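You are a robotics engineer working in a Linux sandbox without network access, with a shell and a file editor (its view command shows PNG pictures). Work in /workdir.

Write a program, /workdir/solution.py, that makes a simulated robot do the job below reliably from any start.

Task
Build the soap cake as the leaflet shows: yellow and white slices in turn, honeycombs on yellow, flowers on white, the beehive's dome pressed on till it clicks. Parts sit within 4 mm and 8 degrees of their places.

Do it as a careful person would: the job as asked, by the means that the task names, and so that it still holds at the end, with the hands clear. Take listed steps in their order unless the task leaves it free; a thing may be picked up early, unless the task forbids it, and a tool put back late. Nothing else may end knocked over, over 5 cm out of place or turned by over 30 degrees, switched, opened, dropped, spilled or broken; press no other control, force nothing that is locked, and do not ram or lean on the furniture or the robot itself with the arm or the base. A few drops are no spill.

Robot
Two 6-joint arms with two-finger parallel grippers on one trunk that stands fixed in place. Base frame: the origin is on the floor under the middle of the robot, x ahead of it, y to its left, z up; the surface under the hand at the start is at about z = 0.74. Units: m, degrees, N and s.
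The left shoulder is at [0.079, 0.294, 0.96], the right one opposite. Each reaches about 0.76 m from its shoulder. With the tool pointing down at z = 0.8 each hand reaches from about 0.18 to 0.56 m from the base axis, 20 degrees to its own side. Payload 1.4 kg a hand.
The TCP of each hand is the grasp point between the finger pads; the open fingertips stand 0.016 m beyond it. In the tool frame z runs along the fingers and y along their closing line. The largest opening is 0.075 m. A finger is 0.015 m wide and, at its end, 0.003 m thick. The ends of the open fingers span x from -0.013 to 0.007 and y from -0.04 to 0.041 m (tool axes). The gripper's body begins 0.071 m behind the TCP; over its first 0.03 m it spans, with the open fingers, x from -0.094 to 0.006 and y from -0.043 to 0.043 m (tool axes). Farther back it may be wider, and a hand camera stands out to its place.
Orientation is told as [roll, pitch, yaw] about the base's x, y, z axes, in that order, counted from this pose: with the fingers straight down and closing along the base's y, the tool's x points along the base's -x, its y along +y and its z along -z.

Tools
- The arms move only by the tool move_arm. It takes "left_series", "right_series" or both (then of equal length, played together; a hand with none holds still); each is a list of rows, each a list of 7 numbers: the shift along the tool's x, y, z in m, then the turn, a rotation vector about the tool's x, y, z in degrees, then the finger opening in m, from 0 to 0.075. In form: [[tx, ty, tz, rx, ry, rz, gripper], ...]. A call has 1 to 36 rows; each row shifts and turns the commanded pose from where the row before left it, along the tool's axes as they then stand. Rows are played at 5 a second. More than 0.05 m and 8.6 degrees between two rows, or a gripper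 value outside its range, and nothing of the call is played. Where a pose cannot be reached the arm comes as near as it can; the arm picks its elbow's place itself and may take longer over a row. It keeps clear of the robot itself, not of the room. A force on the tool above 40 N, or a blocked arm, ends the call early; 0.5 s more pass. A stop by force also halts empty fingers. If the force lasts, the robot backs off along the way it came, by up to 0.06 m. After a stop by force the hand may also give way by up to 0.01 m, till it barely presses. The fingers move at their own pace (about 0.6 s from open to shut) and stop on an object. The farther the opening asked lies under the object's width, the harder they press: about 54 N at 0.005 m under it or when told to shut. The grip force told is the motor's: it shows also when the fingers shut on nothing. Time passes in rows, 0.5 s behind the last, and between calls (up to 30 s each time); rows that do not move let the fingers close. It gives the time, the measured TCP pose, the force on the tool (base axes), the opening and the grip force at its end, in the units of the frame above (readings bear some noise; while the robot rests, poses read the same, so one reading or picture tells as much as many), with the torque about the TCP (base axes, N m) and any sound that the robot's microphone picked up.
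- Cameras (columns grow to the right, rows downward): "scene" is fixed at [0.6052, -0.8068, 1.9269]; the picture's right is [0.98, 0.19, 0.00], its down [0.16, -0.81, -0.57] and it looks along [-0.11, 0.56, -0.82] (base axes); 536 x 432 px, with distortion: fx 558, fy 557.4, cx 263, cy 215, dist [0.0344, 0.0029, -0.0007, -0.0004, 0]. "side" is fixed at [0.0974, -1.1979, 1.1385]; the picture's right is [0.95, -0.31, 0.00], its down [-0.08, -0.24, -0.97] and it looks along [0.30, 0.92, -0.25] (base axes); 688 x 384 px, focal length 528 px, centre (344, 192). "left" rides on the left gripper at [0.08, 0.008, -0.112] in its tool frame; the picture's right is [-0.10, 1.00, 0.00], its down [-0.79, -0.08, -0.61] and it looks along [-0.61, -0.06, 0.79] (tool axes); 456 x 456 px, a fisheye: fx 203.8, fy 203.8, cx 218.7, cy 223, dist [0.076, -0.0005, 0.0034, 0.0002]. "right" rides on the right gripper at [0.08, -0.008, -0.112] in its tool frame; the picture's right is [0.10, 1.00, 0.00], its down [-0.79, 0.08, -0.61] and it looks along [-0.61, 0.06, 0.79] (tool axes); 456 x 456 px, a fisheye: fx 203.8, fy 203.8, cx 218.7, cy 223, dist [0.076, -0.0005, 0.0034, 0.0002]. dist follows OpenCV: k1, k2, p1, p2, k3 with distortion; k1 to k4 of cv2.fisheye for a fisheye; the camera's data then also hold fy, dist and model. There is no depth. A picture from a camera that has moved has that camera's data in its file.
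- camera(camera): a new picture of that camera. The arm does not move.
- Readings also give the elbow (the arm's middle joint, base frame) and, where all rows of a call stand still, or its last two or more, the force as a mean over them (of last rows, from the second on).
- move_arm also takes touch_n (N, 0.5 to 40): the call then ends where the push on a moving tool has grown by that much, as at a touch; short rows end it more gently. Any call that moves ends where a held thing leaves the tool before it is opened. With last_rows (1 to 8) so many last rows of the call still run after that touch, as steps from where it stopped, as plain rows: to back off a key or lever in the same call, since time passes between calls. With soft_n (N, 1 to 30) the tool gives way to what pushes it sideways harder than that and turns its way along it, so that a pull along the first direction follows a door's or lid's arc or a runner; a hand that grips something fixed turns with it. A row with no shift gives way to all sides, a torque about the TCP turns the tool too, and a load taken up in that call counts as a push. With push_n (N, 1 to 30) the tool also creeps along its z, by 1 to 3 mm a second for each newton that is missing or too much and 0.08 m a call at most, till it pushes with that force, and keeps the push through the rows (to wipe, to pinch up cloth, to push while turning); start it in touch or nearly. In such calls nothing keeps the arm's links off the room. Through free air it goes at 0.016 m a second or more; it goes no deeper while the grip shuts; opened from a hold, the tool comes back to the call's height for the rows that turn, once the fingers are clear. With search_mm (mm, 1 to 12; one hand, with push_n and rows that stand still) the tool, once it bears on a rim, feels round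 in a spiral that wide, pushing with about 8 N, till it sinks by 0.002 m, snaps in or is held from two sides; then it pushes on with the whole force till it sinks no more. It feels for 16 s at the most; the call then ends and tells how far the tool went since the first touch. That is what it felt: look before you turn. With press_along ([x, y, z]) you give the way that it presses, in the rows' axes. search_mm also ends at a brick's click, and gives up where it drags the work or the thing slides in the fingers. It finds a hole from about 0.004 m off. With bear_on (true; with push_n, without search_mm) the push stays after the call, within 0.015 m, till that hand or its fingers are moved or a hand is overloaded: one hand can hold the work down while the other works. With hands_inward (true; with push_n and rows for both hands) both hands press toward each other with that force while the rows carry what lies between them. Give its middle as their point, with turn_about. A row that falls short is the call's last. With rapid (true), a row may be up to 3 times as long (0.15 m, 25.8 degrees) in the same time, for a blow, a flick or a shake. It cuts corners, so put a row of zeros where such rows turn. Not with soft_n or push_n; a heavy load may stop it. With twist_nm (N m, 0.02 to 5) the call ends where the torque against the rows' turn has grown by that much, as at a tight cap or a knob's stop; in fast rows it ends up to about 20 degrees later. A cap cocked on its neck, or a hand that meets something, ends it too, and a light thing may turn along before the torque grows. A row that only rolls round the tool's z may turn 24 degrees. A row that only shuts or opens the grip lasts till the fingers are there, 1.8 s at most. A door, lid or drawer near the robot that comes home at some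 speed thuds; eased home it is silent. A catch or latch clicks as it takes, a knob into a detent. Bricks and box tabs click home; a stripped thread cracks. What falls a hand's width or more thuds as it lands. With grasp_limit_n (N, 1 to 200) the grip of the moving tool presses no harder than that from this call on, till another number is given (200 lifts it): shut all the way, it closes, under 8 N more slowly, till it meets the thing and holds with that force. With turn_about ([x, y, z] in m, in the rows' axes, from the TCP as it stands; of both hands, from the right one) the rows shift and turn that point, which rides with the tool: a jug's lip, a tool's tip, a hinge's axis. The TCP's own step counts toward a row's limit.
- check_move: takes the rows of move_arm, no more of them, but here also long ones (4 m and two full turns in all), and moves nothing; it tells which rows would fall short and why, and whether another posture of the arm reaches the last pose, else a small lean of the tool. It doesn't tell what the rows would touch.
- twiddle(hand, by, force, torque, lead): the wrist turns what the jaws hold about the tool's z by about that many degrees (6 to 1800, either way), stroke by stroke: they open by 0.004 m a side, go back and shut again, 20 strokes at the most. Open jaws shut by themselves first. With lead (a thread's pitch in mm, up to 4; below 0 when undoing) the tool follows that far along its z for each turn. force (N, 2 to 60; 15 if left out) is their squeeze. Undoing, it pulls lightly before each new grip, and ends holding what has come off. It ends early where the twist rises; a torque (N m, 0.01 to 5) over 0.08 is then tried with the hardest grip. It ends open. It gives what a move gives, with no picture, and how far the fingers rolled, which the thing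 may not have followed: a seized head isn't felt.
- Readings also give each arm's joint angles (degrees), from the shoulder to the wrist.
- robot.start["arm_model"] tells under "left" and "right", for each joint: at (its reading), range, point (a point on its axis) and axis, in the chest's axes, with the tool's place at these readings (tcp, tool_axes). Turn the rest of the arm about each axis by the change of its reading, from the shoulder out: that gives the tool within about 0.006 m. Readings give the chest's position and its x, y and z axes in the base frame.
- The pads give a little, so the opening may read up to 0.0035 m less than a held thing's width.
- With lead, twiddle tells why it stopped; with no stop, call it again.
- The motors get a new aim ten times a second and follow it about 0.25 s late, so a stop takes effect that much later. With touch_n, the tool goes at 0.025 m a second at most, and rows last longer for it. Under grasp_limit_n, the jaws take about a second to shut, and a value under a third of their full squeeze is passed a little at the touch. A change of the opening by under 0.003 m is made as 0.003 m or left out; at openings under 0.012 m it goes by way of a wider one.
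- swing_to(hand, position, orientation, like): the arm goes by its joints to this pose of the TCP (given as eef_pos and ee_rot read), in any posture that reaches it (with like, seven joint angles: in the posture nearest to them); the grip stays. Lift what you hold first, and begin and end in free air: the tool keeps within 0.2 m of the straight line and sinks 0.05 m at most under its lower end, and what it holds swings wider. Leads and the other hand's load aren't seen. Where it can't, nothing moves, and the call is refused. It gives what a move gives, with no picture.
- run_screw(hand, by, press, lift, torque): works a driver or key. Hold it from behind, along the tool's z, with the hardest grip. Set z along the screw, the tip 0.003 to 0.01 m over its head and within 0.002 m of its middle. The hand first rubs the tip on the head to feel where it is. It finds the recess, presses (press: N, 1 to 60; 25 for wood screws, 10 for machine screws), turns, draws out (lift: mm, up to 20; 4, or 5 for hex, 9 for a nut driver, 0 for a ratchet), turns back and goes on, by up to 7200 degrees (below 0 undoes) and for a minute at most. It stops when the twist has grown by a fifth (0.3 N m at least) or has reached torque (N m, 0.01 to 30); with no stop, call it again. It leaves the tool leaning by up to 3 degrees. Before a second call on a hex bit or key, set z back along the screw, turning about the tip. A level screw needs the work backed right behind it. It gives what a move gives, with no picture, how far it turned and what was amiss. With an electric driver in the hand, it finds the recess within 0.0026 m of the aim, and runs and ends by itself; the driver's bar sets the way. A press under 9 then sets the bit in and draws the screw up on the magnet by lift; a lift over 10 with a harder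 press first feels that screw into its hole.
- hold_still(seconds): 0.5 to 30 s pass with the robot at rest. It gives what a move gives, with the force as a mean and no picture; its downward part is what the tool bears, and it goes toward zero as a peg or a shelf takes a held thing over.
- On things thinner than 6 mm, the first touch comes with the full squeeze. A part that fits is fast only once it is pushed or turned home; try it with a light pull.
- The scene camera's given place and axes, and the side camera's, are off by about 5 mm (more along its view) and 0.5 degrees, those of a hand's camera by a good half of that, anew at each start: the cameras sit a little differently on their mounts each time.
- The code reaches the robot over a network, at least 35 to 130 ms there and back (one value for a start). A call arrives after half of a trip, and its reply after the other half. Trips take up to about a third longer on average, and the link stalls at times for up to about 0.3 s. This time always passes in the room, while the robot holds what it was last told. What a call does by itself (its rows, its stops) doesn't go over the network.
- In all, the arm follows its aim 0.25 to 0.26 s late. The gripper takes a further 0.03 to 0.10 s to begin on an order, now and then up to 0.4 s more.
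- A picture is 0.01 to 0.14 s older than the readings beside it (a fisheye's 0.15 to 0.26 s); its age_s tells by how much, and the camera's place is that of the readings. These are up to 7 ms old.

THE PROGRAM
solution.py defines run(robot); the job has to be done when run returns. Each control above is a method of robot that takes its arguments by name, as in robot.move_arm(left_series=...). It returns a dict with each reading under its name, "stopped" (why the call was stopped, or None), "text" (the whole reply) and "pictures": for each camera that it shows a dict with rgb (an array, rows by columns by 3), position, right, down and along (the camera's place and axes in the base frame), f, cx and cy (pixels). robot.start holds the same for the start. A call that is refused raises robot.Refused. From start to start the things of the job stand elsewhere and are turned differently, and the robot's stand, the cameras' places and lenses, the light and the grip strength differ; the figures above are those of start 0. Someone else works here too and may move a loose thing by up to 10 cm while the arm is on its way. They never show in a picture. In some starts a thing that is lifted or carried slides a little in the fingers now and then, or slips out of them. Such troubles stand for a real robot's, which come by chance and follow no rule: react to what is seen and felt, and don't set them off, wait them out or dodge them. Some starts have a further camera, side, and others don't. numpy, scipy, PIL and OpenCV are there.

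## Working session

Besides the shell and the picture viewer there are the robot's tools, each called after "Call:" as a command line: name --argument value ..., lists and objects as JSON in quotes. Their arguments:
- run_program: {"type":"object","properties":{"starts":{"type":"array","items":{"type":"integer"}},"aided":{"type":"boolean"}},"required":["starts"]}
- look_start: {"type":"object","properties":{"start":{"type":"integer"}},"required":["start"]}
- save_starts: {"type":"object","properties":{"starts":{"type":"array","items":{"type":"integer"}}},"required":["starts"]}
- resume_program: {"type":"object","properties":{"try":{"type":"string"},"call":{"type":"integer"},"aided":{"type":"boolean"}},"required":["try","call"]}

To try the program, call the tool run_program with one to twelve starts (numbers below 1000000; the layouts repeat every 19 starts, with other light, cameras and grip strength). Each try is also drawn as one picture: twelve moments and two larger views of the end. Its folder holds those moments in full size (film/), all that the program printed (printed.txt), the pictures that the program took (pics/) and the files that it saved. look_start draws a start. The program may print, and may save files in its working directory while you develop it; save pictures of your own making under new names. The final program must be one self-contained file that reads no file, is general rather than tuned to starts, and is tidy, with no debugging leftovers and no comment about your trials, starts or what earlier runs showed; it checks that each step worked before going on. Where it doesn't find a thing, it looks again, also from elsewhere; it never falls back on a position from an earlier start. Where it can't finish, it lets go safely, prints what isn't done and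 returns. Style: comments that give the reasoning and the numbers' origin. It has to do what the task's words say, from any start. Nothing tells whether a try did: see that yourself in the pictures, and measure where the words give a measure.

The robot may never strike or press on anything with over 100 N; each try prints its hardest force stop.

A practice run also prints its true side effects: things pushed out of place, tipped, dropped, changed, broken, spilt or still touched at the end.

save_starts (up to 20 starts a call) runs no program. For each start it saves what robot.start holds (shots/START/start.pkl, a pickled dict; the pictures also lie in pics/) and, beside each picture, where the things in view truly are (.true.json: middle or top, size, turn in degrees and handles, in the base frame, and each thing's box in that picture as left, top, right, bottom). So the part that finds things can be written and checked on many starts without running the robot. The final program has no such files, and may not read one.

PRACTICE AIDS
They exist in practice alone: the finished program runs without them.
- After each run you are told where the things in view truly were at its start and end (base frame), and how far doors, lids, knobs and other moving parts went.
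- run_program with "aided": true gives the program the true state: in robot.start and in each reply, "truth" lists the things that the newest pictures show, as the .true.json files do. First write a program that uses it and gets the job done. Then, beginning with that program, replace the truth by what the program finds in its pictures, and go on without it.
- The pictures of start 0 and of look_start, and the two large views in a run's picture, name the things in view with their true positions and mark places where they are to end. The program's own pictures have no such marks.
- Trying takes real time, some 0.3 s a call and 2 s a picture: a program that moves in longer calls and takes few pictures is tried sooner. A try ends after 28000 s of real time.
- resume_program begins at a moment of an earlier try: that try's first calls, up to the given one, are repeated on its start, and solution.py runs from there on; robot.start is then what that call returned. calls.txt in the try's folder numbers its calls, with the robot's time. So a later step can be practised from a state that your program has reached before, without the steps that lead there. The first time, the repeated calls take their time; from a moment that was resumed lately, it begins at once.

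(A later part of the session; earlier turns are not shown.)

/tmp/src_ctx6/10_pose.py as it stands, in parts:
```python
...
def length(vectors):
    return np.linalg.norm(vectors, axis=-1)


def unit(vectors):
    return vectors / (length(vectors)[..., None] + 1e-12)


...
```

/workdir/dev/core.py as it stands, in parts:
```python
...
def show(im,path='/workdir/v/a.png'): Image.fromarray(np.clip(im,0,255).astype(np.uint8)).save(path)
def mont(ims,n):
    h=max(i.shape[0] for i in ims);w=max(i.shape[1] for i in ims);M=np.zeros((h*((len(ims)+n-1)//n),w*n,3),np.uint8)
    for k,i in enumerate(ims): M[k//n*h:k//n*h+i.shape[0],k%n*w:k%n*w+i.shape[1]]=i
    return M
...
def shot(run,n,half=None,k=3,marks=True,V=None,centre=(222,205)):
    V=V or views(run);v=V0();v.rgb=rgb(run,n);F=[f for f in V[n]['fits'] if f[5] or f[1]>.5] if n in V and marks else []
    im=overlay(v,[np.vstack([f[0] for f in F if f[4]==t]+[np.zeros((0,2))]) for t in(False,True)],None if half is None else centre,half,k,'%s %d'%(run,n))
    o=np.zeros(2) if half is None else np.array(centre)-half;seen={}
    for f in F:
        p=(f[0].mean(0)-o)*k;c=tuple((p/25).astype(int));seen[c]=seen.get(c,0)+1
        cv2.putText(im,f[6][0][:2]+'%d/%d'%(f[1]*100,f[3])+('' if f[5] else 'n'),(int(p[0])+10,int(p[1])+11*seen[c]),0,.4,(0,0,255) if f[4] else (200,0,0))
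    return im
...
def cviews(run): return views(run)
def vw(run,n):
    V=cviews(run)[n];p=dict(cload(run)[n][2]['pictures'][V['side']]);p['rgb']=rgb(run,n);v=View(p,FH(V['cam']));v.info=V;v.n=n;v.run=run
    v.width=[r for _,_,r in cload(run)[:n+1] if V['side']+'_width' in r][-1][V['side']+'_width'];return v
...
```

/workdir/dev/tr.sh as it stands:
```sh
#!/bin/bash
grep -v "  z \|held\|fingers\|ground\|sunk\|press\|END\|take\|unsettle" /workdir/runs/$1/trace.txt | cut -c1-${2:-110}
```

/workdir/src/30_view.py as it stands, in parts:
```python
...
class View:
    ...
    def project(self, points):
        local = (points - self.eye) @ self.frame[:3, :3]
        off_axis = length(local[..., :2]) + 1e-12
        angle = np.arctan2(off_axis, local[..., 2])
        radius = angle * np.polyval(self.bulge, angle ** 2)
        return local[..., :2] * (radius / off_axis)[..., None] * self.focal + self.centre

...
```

Call:
run_program --starts '[57,58,61,62,63,66,67,75]'

```text
start 57: the program ran to its end; ended at 2148 s after 1270 calls; force stops 0; side effects: none; picture: runs/019_start57/film.png
truly, at the start (base frame, m): cake plate middle [0.49, 0.055, 0.752], turned -90.0 degrees; soap honeycomb middle [0.369, -0.378, 0.747], turned 26.0 degrees; goat milk soap slice middle [0.425, 0.302, 0.773], turned 138.0 degrees; soap flower middle [0.2, 0.022, 0.747], turned 180.0 degrees; turmeric soap slice middle [0.625, 0.317, 0.773], turned 94.0 degrees; turmeric soap slice middle [0.295, 0.207, 0.767], turned -101.0 degrees; soap honeycomb middle [0.5, -0.304, 0.753], turned -151.0 degrees; goat milk soap slice middle [0.648, 0.105, 0.767], turned 174.0 degrees; goat milk soap slice middle [0.551, 0.428, 0.773], turned 71.0 degrees; turmeric soap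 slice middle [0.514, 0.31, 0.773], turned 180.0 degrees; soap honeycomb middle [0.528, 0.193, 0.753], turned 134.0 degrees; goat milk soap slice middle [0.486, 0.526, 0.767], turned -73.0 degrees; soap flower middle [0.407, -0.125, 0.753], turned -24.0 degrees; soap flower middle [0.48, -0.235, 0.753], turned -96.0 degrees; turmeric soap slice middle [0.755, 0.43, 0.767], turned -114.0 degrees; soap honeycomb middle [0.583, -0.192, 0.753], turned 177.0 degrees
truly, at the end (base frame, m): cake plate middle [0.49, 0.055, 0.752], turned -90.0 degrees; soap honeycomb middle [0.49, -0.006, 0.803], turned -152.0 degrees; goat milk soap slice middle [0.45, 0.095, 0.781], turned 135.0 degrees; soap flower middle [0.534, 0.011, 0.803], turned 133.0 degrees; turmeric soap slice middle [0.548, 0.054, 0.781], turned 0.0 degrees; turmeric soap slice middle [0.433, 0.055, 0.781], turned -180.0 degrees; soap honeycomb middle [0.491, 0.115, 0.803], turned -89.0 degrees; goat milk soap slice middle [0.531, 0.014, 0.781], turned -46.0 degrees; goat milk soap slice middle [0.531, 0.096, 0.781], turned 45.0 degrees; turmeric soap slice middle [0.49, 0.112, 0.781], turned 90.0 degrees; soap honeycomb middle [0.43, 0.056, 0.803], turned -59.0 degrees; goat milk soap slice middle [0.45, 0.015, 0.781], turned -135.0 degrees; soap flower middle [0.534, 0.098, 0.803], turned 90.0 degrees; soap flower middle [0.448, 0.098, 0.803], turned -135.0 degrees; turmeric soap slice middle [0.49, -0.003, 0.781], turned -91.0 degrees; soap honeycomb middle [0.552, 0.054, 0.803], turned 0.0 degrees
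the left arm stopped: stopped in row 6 (left hand): the held thing left the tool; the commanded pose is now the measured one
the cake is complete
real 2470 cpu 285 calls 1271 seated 20

start 58: the program ran to its end; ended at 1367 s after 796 calls; force stops 0; side effects: none; picture: runs/019_start58/film.png
truly, at the start (base frame, m): cake plate middle [0.49, 0.255, 0.752], turned -90.0 degrees; soap honeycomb middle [0.215, 0.196, 0.747], turned 21.0 degrees; goat milk soap slice middle [0.311, 0.18, 0.767], turned -173.0 degrees; soap flower middle [0.613, -0.209, 0.747], turned -75.0 degrees; turmeric soap slice middle [0.351, 0.643, 0.77], turned -95.0 degrees; turmeric soap slice middle [0.498, 0.656, 0.773], turned 40.0 degrees; soap honeycomb middle [0.405, 0.087, 0.753], turned 94.0 degrees; goat milk soap slice middle [0.476, 0.437, 0.773], turned -56.0 degrees; goat milk soap slice middle [0.638, 0.654, 0.771], turned -109.0 degrees; turmeric soap slice middle [0.5, 0.523, 0.773], turned 179.0 degrees; soap honeycomb middle [0.645, 0.296, 0.747], turned 29.0 degrees; goat milk soap slice middle [0.311, 0.372, 0.767], turned 20.0 degrees; soap flower middle [0.42, 0.027, 0.753], turned -167.0 degrees; soap flower middle [0.485, -0.037, 0.753], turned -95.0 degrees; turmeric soap slice middle [0.709, 0.567, 0.767], turned -87.0 degrees; soap honeycomb middle [0.234, 0.073, 0.747], turned 153.0 degrees
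truly, at the end (base frame, m): cake plate middle [0.49, 0.255, 0.752], turned -90.0 degrees; soap honeycomb middle [0.428, 0.255, 0.803], turned -60.0 degrees; goat milk soap slice middle [0.53, 0.215, 0.781], turned -45.0 degrees; soap flower middle [0.446, 0.299, 0.803], turned 0.0 degrees; turmeric soap slice middle [0.432, 0.255, 0.781], turned 180.0 degrees; turmeric soap slice middle [0.548, 0.255, 0.781], turned 1.0 degrees; soap honeycomb middle [0.491, 0.194, 0.803], turned 29.0 degrees; goat milk soap slice middle [0.449, 0.213, 0.781], turned -135.0 degrees; goat milk soap slice middle [0.449, 0.296, 0.781], turned 135.0 degrees; turmeric soap slice middle [0.49, 0.312, 0.781], turned 90.0 degrees; soap honeycomb middle [0.552, 0.255, 0.803], turned 61.0 degrees; goat milk soap slice middle [0.531, 0.295, 0.781], turned 45.0 degrees; soap flower middle [0.533, 0.297, 0.803], turned -1.0 degrees; soap flower middle [0.532, 0.212, 0.803], turned -90.0 degrees; turmeric soap slice middle [0.49, 0.198, 0.781], turned -91.0 degrees; soap honeycomb middle [0.49, 0.315, 0.803], turned -89.0 degrees
the flower did not go down
the cake is complete
real 1881 cpu 202 calls 797 seated 20

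start 61: the program ran to its end; ended at 1648 s after 1047 calls; force stops 0; side effects: none; picture: runs/019_start61/film.png
truly, at the start (base frame, m): cake plate middle [0.508, -0.05, 0.752], turned -90.0 degrees; soap honeycomb middle [0.39, -0.239, 0.753], turned -40.0 degrees; goat milk soap slice middle [0.407, 0.13, 0.773], turned -178.0 degrees; soap flower middle [0.71, -0.336, 0.747], turned -77.0 degrees; turmeric soap slice middle [0.678, 0.395, 0.767], turned -106.0 degrees; turmeric soap slice middle [0.288, 0.135, 0.767], turned 53.0 degrees; soap honeycomb middle [0.662, -0.146, 0.747], turned -11.0 degrees; goat milk soap slice middle [0.361, 0.337, 0.771], turned 15.0 degrees; goat milk soap slice middle [0.482, 0.288, 0.773], turned 3.0 degrees; turmeric soap slice middle [0.514, 0.21, 0.773], turned 180.0 degrees; soap honeycomb middle [0.628, -0.235, 0.747], turned 27.0 degrees; goat milk soap slice middle [0.759, 0.232, 0.767], turned 59.0 degrees; soap flower middle [0.322, -0.287, 0.747], turned 151.0 degrees; soap flower middle [0.485, -0.337, 0.753], turned -95.0 degrees; turmeric soap slice middle [0.392, 0.244, 0.773], turned -161.0 degrees; soap honeycomb middle [0.54, -0.349, 0.753], turned -10.0 degrees
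truly, at the end (base frame, m): cake plate middle [0.508, -0.049, 0.752], turned -90.0 degrees; soap honeycomb middle [0.506, -0.11, 0.803], turned -30.0 degrees; goat milk soap slice middle [0.466, -0.008, 0.781], turned 135.0 degrees; soap flower middle [0.551, -0.006, 0.803], turned 0.0 degrees; turmeric soap slice middle [0.566, -0.049, 0.781], turned 0.0 degrees; turmeric soap slice middle [0.449, -0.05, 0.781], turned -180.0 degrees; soap honeycomb middle [0.57, -0.049, 0.803], turned -59.0 degrees; goat milk soap slice middle [0.467, -0.09, 0.781], turned -136.0 degrees; goat milk soap slice middle [0.548, -0.008, 0.781], turned 44.0 degrees; turmeric soap slice middle [0.508, 0.009, 0.781], turned 90.0 degrees; soap honeycomb middle [0.508, 0.012, 0.803], turned 89.0 degrees; goat milk soap slice middle [0.549, -0.09, 0.781], turned -45.0 degrees; soap flower middle [0.463, -0.006, 0.803], turned -45.0 degrees; soap flower middle [0.551, -0.092, 0.803], turned -45.0 degrees; turmeric soap slice middle [0.507, -0.107, 0.781], turned -90.0 degrees; soap honeycomb middle [0.445, -0.05, 0.803], turned 60.0 degrees
the hive base is not seen where it was
the hive base did not go down
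the hive base is not seen where it was
the hive base is not seen where it was
no hold takes the flower to its place
the flower is not seen where it was
the cake is complete
real 2331 cpu 269 calls 1048 seated 20

start 62: the program ran to its end; ended at 1470 s after 906 calls; force stops 0; side effects: none; picture: runs/019_start62/film.png
truly, at the start (base frame, m): cake plate middle [0.49, 0.055, 0.752], turned -90.0 degrees; soap honeycomb middle [0.25, -0.265, 0.747], turned 156.0 degrees; goat milk soap slice middle [0.295, 0.195, 0.767], turned -146.0 degrees; soap flower middle [0.635, -0.299, 0.747], turned -77.0 degrees; turmeric soap slice middle [0.442, 0.447, 0.773], turned 0.0 degrees; turmeric soap slice middle [0.319, 0.332, 0.767], turned 73.0 degrees; soap honeycomb middle [0.556, -0.204, 0.753], turned -125.0 degrees; goat milk soap slice middle [0.524, 0.231, 0.773], turned 178.0 degrees; goat milk soap slice middle [0.711, 0.394, 0.767], turned 149.0 degrees; turmeric soap slice middle [0.519, 0.322, 0.773], turned -177.0 degrees; soap honeycomb middle [0.698, -0.232, 0.747], turned 148.0 degrees; goat milk soap slice middle [0.443, 0.329, 0.773], turned 164.0 degrees; soap flower middle [0.466, -0.437, 0.747], turned -21.0 degrees; soap flower middle [0.485, -0.237, 0.753], turned -95.0 degrees; turmeric soap slice middle [0.615, 0.358, 0.773], turned -172.0 degrees; soap honeycomb middle [0.231, -0.081, 0.747], turned -46.0 degrees
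truly, at the end (base frame, m): cake plate middle [0.49, 0.055, 0.752], turned -90.0 degrees; soap honeycomb middle [0.552, 0.055, 0.803], turned -121.0 degrees; goat milk soap slice middle [0.531, 0.096, 0.781], turned 45.0 degrees; soap flower middle [0.535, 0.098, 0.803], turned 45.0 degrees; turmeric soap slice middle [0.49, -0.003, 0.781], turned -90.0 degrees; turmeric soap slice middle [0.491, 0.113, 0.781], turned 90.0 degrees; soap honeycomb middle [0.49, -0.005, 0.803], turned -90.0 degrees; goat milk soap slice middle [0.449, 0.014, 0.781], turned -136.0 degrees; goat milk soap slice middle [0.531, 0.014, 0.781], turned -45.0 degrees; turmeric soap slice middle [0.433, 0.055, 0.781], turned 180.0 degrees; soap honeycomb middle [0.491, 0.116, 0.803], turned -90.0 degrees; goat milk soap slice middle [0.449, 0.096, 0.781], turned 135.0 degrees; soap flower middle [0.446, 0.011, 0.803], turned 0.0 degrees; soap flower middle [0.534, 0.011, 0.803], turned -91.0 degrees; turmeric soap slice middle [0.549, 0.055, 0.781], turned 0.0 degrees; soap honeycomb middle [0.43, 0.054, 0.803], turned -179.0 degrees
the fingers shut to 0.0 mm on the dome
the dome is not seen where it was
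the cake is complete
real 1852 cpu 186 calls 907 seated 20

start 63: the program ran to its end; ended at 1234 s after 760 calls; force stops 0; side effects: none; picture: runs/019_start63/film.png
truly, at the start (base frame, m): cake plate middle [0.472, -0.041, 0.752], turned -92.0 degrees; soap honeycomb middle [0.478, -0.487, 0.747], turned 75.0 degrees; goat milk soap slice middle [0.421, 0.12, 0.773], turned 0.0 degrees; soap flower middle [0.648, -0.145, 0.747], turned 123.0 degrees; turmeric soap slice middle [0.403, 0.331, 0.773], turned 90.0 degrees; turmeric soap slice middle [0.37, 0.209, 0.772], turned -158.0 degrees; soap honeycomb middle [0.729, -0.419, 0.747], turned 103.0 degrees; goat milk soap slice middle [0.64, 0.014, 0.767], turned -90.0 degrees; goat milk soap slice middle [0.489, 0.349, 0.772], turned -38.0 degrees; turmeric soap slice middle [0.513, 0.21, 0.773], turned -180.0 degrees; soap honeycomb middle [0.55, -0.369, 0.753], turned -28.0 degrees; goat milk soap slice middle [0.622, 0.412, 0.767], turned -50.0 degrees; soap flower middle [0.277, -0.433, 0.747], turned 10.0 degrees; soap flower middle [0.485, -0.337, 0.753], turned -95.0 degrees; turmeric soap slice middle [0.593, 0.21, 0.773], turned -5.0 degrees; soap honeycomb middle [0.575, -0.312, 0.753], turned 145.0 degrees
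truly, at the end (base frame, m): cake plate middle [0.472, -0.041, 0.752], turned -92.0 degrees; soap honeycomb middle [0.411, -0.038, 0.803], turned -62.0 degrees; goat milk soap slice middle [0.433, 0.002, 0.781], turned 133.0 degrees; soap flower middle [0.518, 0.002, 0.803], turned 133.0 degrees; turmeric soap slice middle [0.475, 0.016, 0.781], turned 87.0 degrees; turmeric soap slice middle [0.47, -0.098, 0.781], turned -92.0 degrees; soap honeycomb middle [0.533, -0.044, 0.803], turned 117.0 degrees; goat milk soap slice middle [0.515, -0.001, 0.781], turned 43.0 degrees; goat milk soap slice middle [0.43, -0.081, 0.781], turned -137.0 degrees; turmeric soap slice middle [0.415, -0.038, 0.781], turned 178.0 degrees; soap honeycomb middle [0.47, -0.102, 0.803], turned 88.0 degrees; goat milk soap slice middle [0.512, -0.084, 0.781], turned -47.0 degrees; soap flower middle [0.431, 0.004, 0.803], turned 88.0 degrees; soap flower middle [0.427, -0.084, 0.803], turned -138.0 degrees; turmeric soap slice middle [0.53, -0.044, 0.781], turned -2.0 degrees; soap honeycomb middle [0.475, 0.018, 0.803], turned -153.0 degrees
the cake is complete
real 1570 cpu 167 calls 761 seated 20

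start 66: the program ran to its end; ended at 1256 s after 788 calls; force stops 0; side effects: none; picture: runs/019_start66/film.png
truly, at the start (base frame, m): cake plate middle [0.492, 0.011, 0.752], turned -90.0 degrees; soap honeycomb middle [0.619, -0.155, 0.747], turned 103.0 degrees; goat milk soap slice middle [0.441, 0.256, 0.773], turned 179.0 degrees; soap flower middle [0.456, -0.474, 0.747], turned 126.0 degrees; turmeric soap slice middle [0.376, 0.373, 0.772], turned -97.0 degrees; turmeric soap slice middle [0.299, 0.154, 0.767], turned 58.0 degrees; soap honeycomb middle [0.271, -0.318, 0.747], turned 16.0 degrees; goat milk soap slice middle [0.567, 0.177, 0.773], turned -164.0 degrees; goat milk soap slice middle [0.718, 0.384, 0.767], turned -91.0 degrees; turmeric soap slice middle [0.514, 0.26, 0.773], turned 180.0 degrees; soap honeycomb middle [0.413, -0.197, 0.753], turned -66.0 degrees; goat milk soap slice middle [0.499, 0.451, 0.767], turned -170.0 degrees; soap flower middle [0.515, -0.367, 0.753], turned -98.0 degrees; soap flower middle [0.485, -0.287, 0.753], turned -95.0 degrees; turmeric soap slice middle [0.744, 0.291, 0.767], turned 73.0 degrees; soap honeycomb middle [0.758, -0.318, 0.747], turned 33.0 degrees
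truly, at the end (base frame, m): cake plate middle [0.492, 0.011, 0.752], turned -90.0 degrees; soap honeycomb middle [0.553, 0.01, 0.803], turned 60.0 degrees; goat milk soap slice middle [0.452, -0.029, 0.781], turned -135.0 degrees; soap flower middle [0.449, -0.032, 0.803], turned 135.0 degrees; turmeric soap slice middle [0.492, -0.046, 0.781], turned -91.0 degrees; turmeric soap slice middle [0.492, 0.068, 0.781], turned 90.0 degrees; soap honeycomb middle [0.433, 0.012, 0.803], turned -60.0 degrees; goat milk soap slice middle [0.532, 0.051, 0.781], turned 45.0 degrees; goat milk soap slice middle [0.533, -0.03, 0.781], turned -45.0 degrees; turmeric soap slice middle [0.436, 0.011, 0.781], turned 180.0 degrees; soap honeycomb middle [0.492, -0.05, 0.803], turned -31.0 degrees; goat milk soap slice middle [0.452, 0.052, 0.781], turned 136.0 degrees; soap flower middle [0.535, 0.053, 0.803], turned -45.0 degrees; soap flower middle [0.449, 0.054, 0.803], turned -135.0 degrees; turmeric soap slice middle [0.55, 0.01, 0.781], turned 0.0 degrees; soap honeycomb middle [0.491, 0.071, 0.803], turned -90.0 degrees
the honeycomb is not seen where it was
no hold takes the honeycomb to its place
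the flower is not seen where it was
the cake is complete
real 1576 cpu 163 calls 789 seated 20

start 67: the program ran to its end; ended at 1328 s after 824 calls; force stops 0; side effects: none; picture: runs/019_start67/film.png
truly, at the start (base frame, m): cake plate middle [0.49, -0.045, 0.752], turned -90.0 degrees; soap honeycomb middle [0.266, -0.154, 0.747], turned 135.0 degrees; goat milk soap slice middle [0.65, 0.035, 0.767], turned 66.0 degrees; soap flower middle [0.457, -0.199, 0.753], turned -3.0 degrees; turmeric soap slice middle [0.375, 0.424, 0.767], turned -74.0 degrees; turmeric soap slice middle [0.724, 0.309, 0.767], turned -102.0 degrees; soap honeycomb middle [0.651, -0.167, 0.747], turned -151.0 degrees; goat milk soap slice middle [0.361, 0.131, 0.771], turned -139.0 degrees; goat milk soap slice middle [0.593, 0.3, 0.773], turned 0.0 degrees; turmeric soap slice middle [0.513, 0.21, 0.773], turned 180.0 degrees; soap honeycomb middle [0.405, -0.288, 0.753], turned -16.0 degrees; goat milk soap slice middle [0.495, 0.358, 0.771], turned 177.0 degrees; soap flower middle [0.522, -0.499, 0.747], turned -124.0 degrees; soap flower middle [0.492, -0.331, 0.753], turned -96.0 degrees; turmeric soap slice middle [0.65, 0.168, 0.772], turned 65.0 degrees; soap honeycomb middle [0.667, -0.337, 0.747], turned 145.0 degrees
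truly, at the end (base frame, m): cake plate middle [0.49, -0.045, 0.752], turned -90.0 degrees; soap honeycomb middle [0.49, -0.108, 0.803], turned 30.0 degrees; goat milk soap slice middle [0.531, -0.086, 0.781], turned -45.0 degrees; soap flower middle [0.447, -0.088, 0.803], turned 0.0 degrees; turmeric soap slice middle [0.489, 0.013, 0.781], turned 90.0 degrees; turmeric soap slice middle [0.548, -0.045, 0.781], turned 0.0 degrees; soap honeycomb middle [0.552, -0.044, 0.803], turned -180.0 degrees; goat milk soap slice middle [0.449, -0.086, 0.781], turned -135.0 degrees; goat milk soap slice middle [0.532, -0.004, 0.781], turned 45.0 degrees; turmeric soap slice middle [0.432, -0.046, 0.781], turned 180.0 degrees; soap honeycomb middle [0.428, -0.046, 0.803], turned 119.0 degrees; goat milk soap slice middle [0.449, -0.003, 0.781], turned 134.0 degrees; soap flower middle [0.535, -0.001, 0.803], turned -135.0 degrees; soap flower middle [0.534, -0.089, 0.803], turned -90.0 degrees; turmeric soap slice middle [0.49, -0.103, 0.781], turned -90.0 degrees; soap honeycomb middle [0.489, 0.016, 0.803], turned -150.0 degrees
the right arm stopped: stopped in row 31 (right hand): the held thing left the tool; the commanded pose is now the measured one
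the cake is complete
real 1716 cpu 184 calls 825 seated 20

start 75: the program ran to its end; ended at 1297 s after 785 calls; force stops 0; side effects: none; picture: runs/019_start75/film.png
truly, at the start (base frame, m): cake plate middle [0.489, 0.05, 0.752], turned -88.0 degrees; soap honeycomb middle [0.672, -0.163, 0.747], turned -100.0 degrees; goat milk soap slice middle [0.427, 0.373, 0.773], turned -76.0 degrees; soap flower middle [0.757, -0.305, 0.747], turned -49.0 degrees; turmeric soap slice middle [0.655, 0.284, 0.771], turned -161.0 degrees; turmeric soap slice middle [0.292, 0.189, 0.767], turned 40.0 degrees; soap honeycomb middle [0.447, -0.092, 0.753], turned -12.0 degrees; goat milk soap slice middle [0.432, 0.276, 0.773], turned -106.0 degrees; goat milk soap slice middle [0.724, 0.409, 0.767], turned -63.0 degrees; turmeric soap slice middle [0.514, 0.31, 0.773], turned 180.0 degrees; soap honeycomb middle [0.582, 0.197, 0.753], turned 56.0 degrees; goat milk soap slice middle [0.453, 0.538, 0.767], turned 138.0 degrees; soap flower middle [0.434, -0.333, 0.753], turned -7.0 degrees; soap flower middle [0.485, -0.237, 0.753], turned -95.0 degrees; turmeric soap slice middle [0.301, 0.293, 0.767], turned -15.0 degrees; soap honeycomb middle [0.535, -0.36, 0.747], turned -172.0 degrees
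truly, at the end (base frame, m): cake plate middle [0.489, 0.05, 0.752], turned -88.0 degrees; soap honeycomb middle [0.551, 0.05, 0.803], turned 61.0 degrees; goat milk soap slice middle [0.448, 0.089, 0.781], turned 137.0 degrees; soap flower middle [0.531, 0.093, 0.803], turned -133.0 degrees; turmeric soap slice middle [0.49, -0.008, 0.781], turned -88.0 degrees; turmeric soap slice middle [0.487, 0.107, 0.781], turned 91.0 degrees; soap honeycomb middle [0.428, 0.048, 0.803], turned 121.0 degrees; goat milk soap slice middle [0.449, 0.008, 0.781], turned -134.0 degrees; goat milk soap slice middle [0.53, 0.01, 0.781], turned -43.0 degrees; turmeric soap slice middle [0.431, 0.048, 0.781], turned -179.0 degrees; soap honeycomb middle [0.486, 0.11, 0.803], turned -29.0 degrees; goat milk soap slice middle [0.528, 0.091, 0.781], turned 47.0 degrees; soap flower middle [0.446, 0.092, 0.803], turned -178.0 degrees; soap flower middle [0.533, 0.008, 0.803], turned -88.0 degrees; turmeric soap slice middle [0.547, 0.051, 0.781], turned 1.0 degrees; soap honeycomb middle [0.49, -0.01, 0.803], turned -148.0 degrees
the yellow slice is not seen where it was
no hold takes the dome to its place
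no hold takes the flower to its place
the cake is complete
real 1648 cpu 189 calls 786 seated 20
```

```bash
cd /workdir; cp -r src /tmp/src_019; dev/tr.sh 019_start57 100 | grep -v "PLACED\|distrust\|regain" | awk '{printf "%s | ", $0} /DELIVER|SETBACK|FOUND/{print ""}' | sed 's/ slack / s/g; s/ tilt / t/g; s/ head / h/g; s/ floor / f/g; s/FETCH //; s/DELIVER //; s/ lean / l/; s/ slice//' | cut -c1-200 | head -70
```

```text
6 PLATE left True ('[488.9 51.8 740.0]', 1) | 12 PLATE right True ('[492.0 57.5 740.0]', 1) | 44 FOUND 4 4431 4442 4 1 4 2 4111 4412 | 
44 yellow [290 204 740] l0 left w 55 f24 h12 t0 s46 | 56  seat 4 [426 56 754] h-56 t-0 s32 | 
77 FOUND 4 4441 4442 4 1 4 2 1111 3214 | 
77 yellow [505 313 746] l1 left w 55 f24 h89 t9 s32 | 87  seat 2 [486 118 754] h24 t8 s39 | 
196 FOUND 4 4444 4444 4 4 4 4 444 4444 | 
196 yellow [621 325 746] l1 left w 55 f24 h3 t25 s32 | 208  seat 0 [549 58 754] h-64 t24 s14 | 
234 yellow [749 432 740] l1 left w 6 f43 h11 t57 s20 | 244  spot [320 -20 740] h-25 t57 s32 | 
257 yellow [322 -21 740] l0 left w 55 f24 h-69 t16 s49 | 267  seat 6 [488 -3 754] h36 t18 s31 | 
289 white [418 308 746] l0 left w 55 f31 h48 t16 s60 | 389 FOUND 4 4444 4444 4 4 4 4 444 4444 | 
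389 white [548 436 746] l0 left w 55 f31 h-34 t16 s40 | 401  seat 1 [531 101 754] h-21 t15 s34 | 
418 white [481 527 740] l1 left w 55 f31 h-11 t17 s54 | 428  seat 5 [445 14 754] h-9 t18 s54 | 
445 white [421 307 746] l1 left w 6 f43 h-89 t-0 s36 | 455  seat 3 [444 100 754] h-62 t1 s32 | 
472 white [643 109 740] l1 left w 6 f43 h28 t41 s32 | 482  spot [260 -40 740] h-76 t39 s33 | 
494 white [259 -40 740] l1 right w 55 f31 h68 t25 s44 | 506  seat 7 [531 15 754] h11 t23 s19 | 
532 hive base [576 251 745] l0 left w 54 f44 h-40 t16 s28 | 544  seat 8 [488 58 754] h31 t16 s43 | 
562 big ring [633 -395 739] l1 right w 48 f3 h-5 t25 s19 | 574  seat 9 [487 57 814] h5 t24 s24 | 
589 small ring [633 -89 739] l1 right w 38 f3 h-2 t33 s22 | 599  seat 10 [487 56 828] h-40 t33 s33 | 
622 dome [439 -295 744] l3 right w 27 f4 h-87 t21 s30 | 632  seat 11 [486 57 841] h5 t25 s24 | 
643      text ['heard: snap'] | 649 honeycomb [525 196 745] l0 left w 30 f3 h87 t-0 s35 | 661  seat 16 [427 57 795] h-86 t-0 s34 | 
678 honeycomb [369 -377 740] l0 right w 30 f3 h-80 t16 s40 | 690  seat 18 [488 -4 795] h55 t16 s20 | 
712 honeycomb [499 -302 746] l0 right w 30 f3 h29 t0 s33 | 722  spot [260 0 740] h34 t1 s49 | 
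734 honeycomb [259 -2 740] l0 left w 30 f3 h-33 t8 s61 | 746  seat 14 [489 117 795] h-66 t8 s33 | 
837 FOUND 4 4444 4444 4 4 4 4 444 4444 | 
915 FOUND 4 4444 4444 4 4 4 4 444 4444 | 
993 FOUND 4 4444 4444 4 4 4 4 444 4444 | 
1041 FOUND 4 4444 4444 4 4 4 4 4441 4444 | 
1041 honeycomb [581 -189 745] l14 right w 30 f3 h-15 t18 s27 | 1052  spot [260 0 740] h34 t34 s41 | 
1064 honeycomb [260 -1 739] l1 left w 30 f3 h-34 t25 s50 | 1076  seat 12 [549 56 795] h27 t25 s33 | 
1090 flower [479 -171 747] l3 right w 30 f3 h81 t13 s36 | 1102  seat 17 [446 14 795] h-16 t16 s41 | 
1119 flower [405 -123 747] l0 left w 30 f3 h4 t16 s16 | 1131  spot [260 0 740] h-11 t17 s55 | 
1143 flower [259 1 740] l1 left w 30 f3 h-56 t15 s61 | 1153  seat 13 [531 100 795] h46 t17 s33 | 
1171 flower [478 -234 747] l1 right w 30 f3 h53 t23 s62 | 1183  seat 15 [445 100 795] h-25 t24 s24 | 
1205 flower [198 23 740] l1 left w 30 f3 h86 t-17 s49 | 1217  spot [300 0 740] h-76 t-16 s42 | 
1229 flower [300 -0 740] l1 left w 30 f3 h-76 t24 s38 | 1239  seat 19 [532 13 795] h8 t24 s33 | 
```

```bash
cd /workdir/dev; cat > l1.py <<'E'
from core import *
CASES=[('019_start57',(.583,-.192),1041),('018_start40',(.594,-.258),600),('018_start54',(.523,-.448),500)]
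def near_views(run,xy,upto,far=.27):
    V=cviews(run);out=[]
    for n in sorted(V):
        c=V[n]['cam'];d=np.r_[xy,.75]-c[:3,3]
        if n<=upto and length(d)<far and unit(d)[2]<-.62 and unit(d)@c[:3,2]>.55 and (unit(d)@c[:3,1])<.05: out.append(n)
    return out
if __name__=='__main__':
    ims=[]
    for run,xy,upto in CASES:
        N=near_views(run,xy,upto);print(run,N)
        for n in N[:8]:
            v=vw(run,n);ims.append(shot(run,n,30,3,centre=v.project(np.r_[xy,.753])))
    show(mont(ims,6))
E
python l1.py; grep -h "distrust honeycomb \[5[78]" ../runs/019_start57/trace.txt | head
```

```text
019_start57 [42, 110, 112, 142, 335, 591, 594, 599, 783, 861, 939, 1017]
018_start40 [128, 130, 424, 426]
018_start54 [50, 481, 484, 489]
92   distrust honeycomb [579 -189 745] 1 -> 0
97   distrust honeycomb [579 -189 745] 1 -> -1
```

View /workdir/v/a.png

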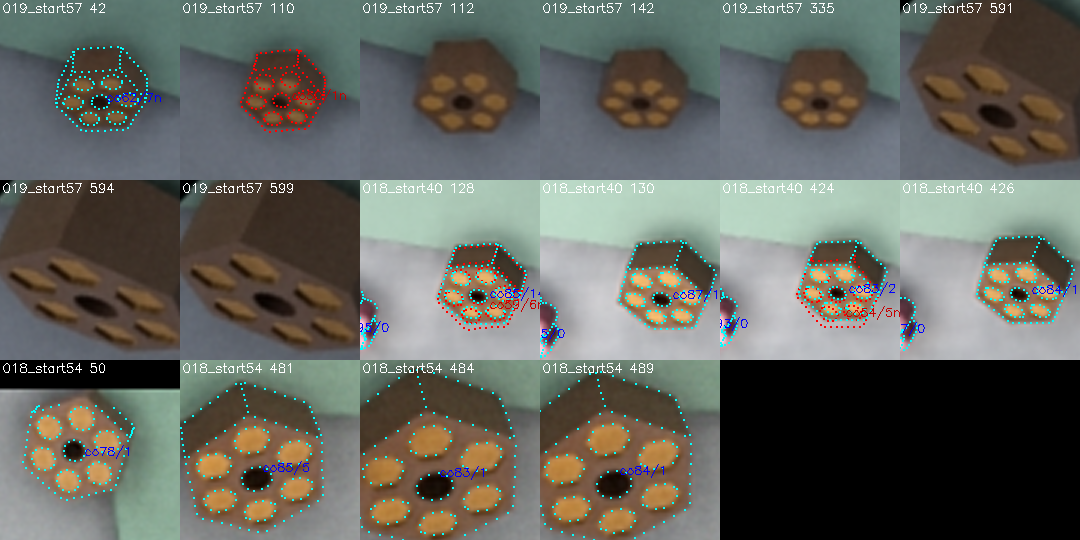

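```bash
cd /workdir && ls && cat mk.sh && wc -l src/*
```

```text
dev
mk.sh
pics
runs
shots
solution.py
src
start0
tab.py
v
#!/bin/bash
# mk.sh [dev files...] : builds solution.py
cd /workdir; cat src/*.py > solution.py
if [ $# -gt 0 ]; then sed -i 's/^def run(robot):/def job(robot):/' solution.py; for f in "$@"; do cat dev/$f >> solution.py; done; cat dev/rec.py >> solution.py; fi
python -c "import ast;ast.parse(open('solution.py').read())" && wc -l solution.py
    28 src/00_head.py
   161 src/10_pose.py
   137 src/20_shapes.py
    87 src/22_parts.py
    40 src/23_kinds.py
    56 src/24_gripper.py
    46 src/25_holds.py
   220 src/30_view.py
    60 src/35_topmap.py
   192 src/40_belief.py
   188 src/50_hand.py
   287 src/60_scene.py
   172 src/70_plan.py
   383 src/80_job.py
  2057 total
```

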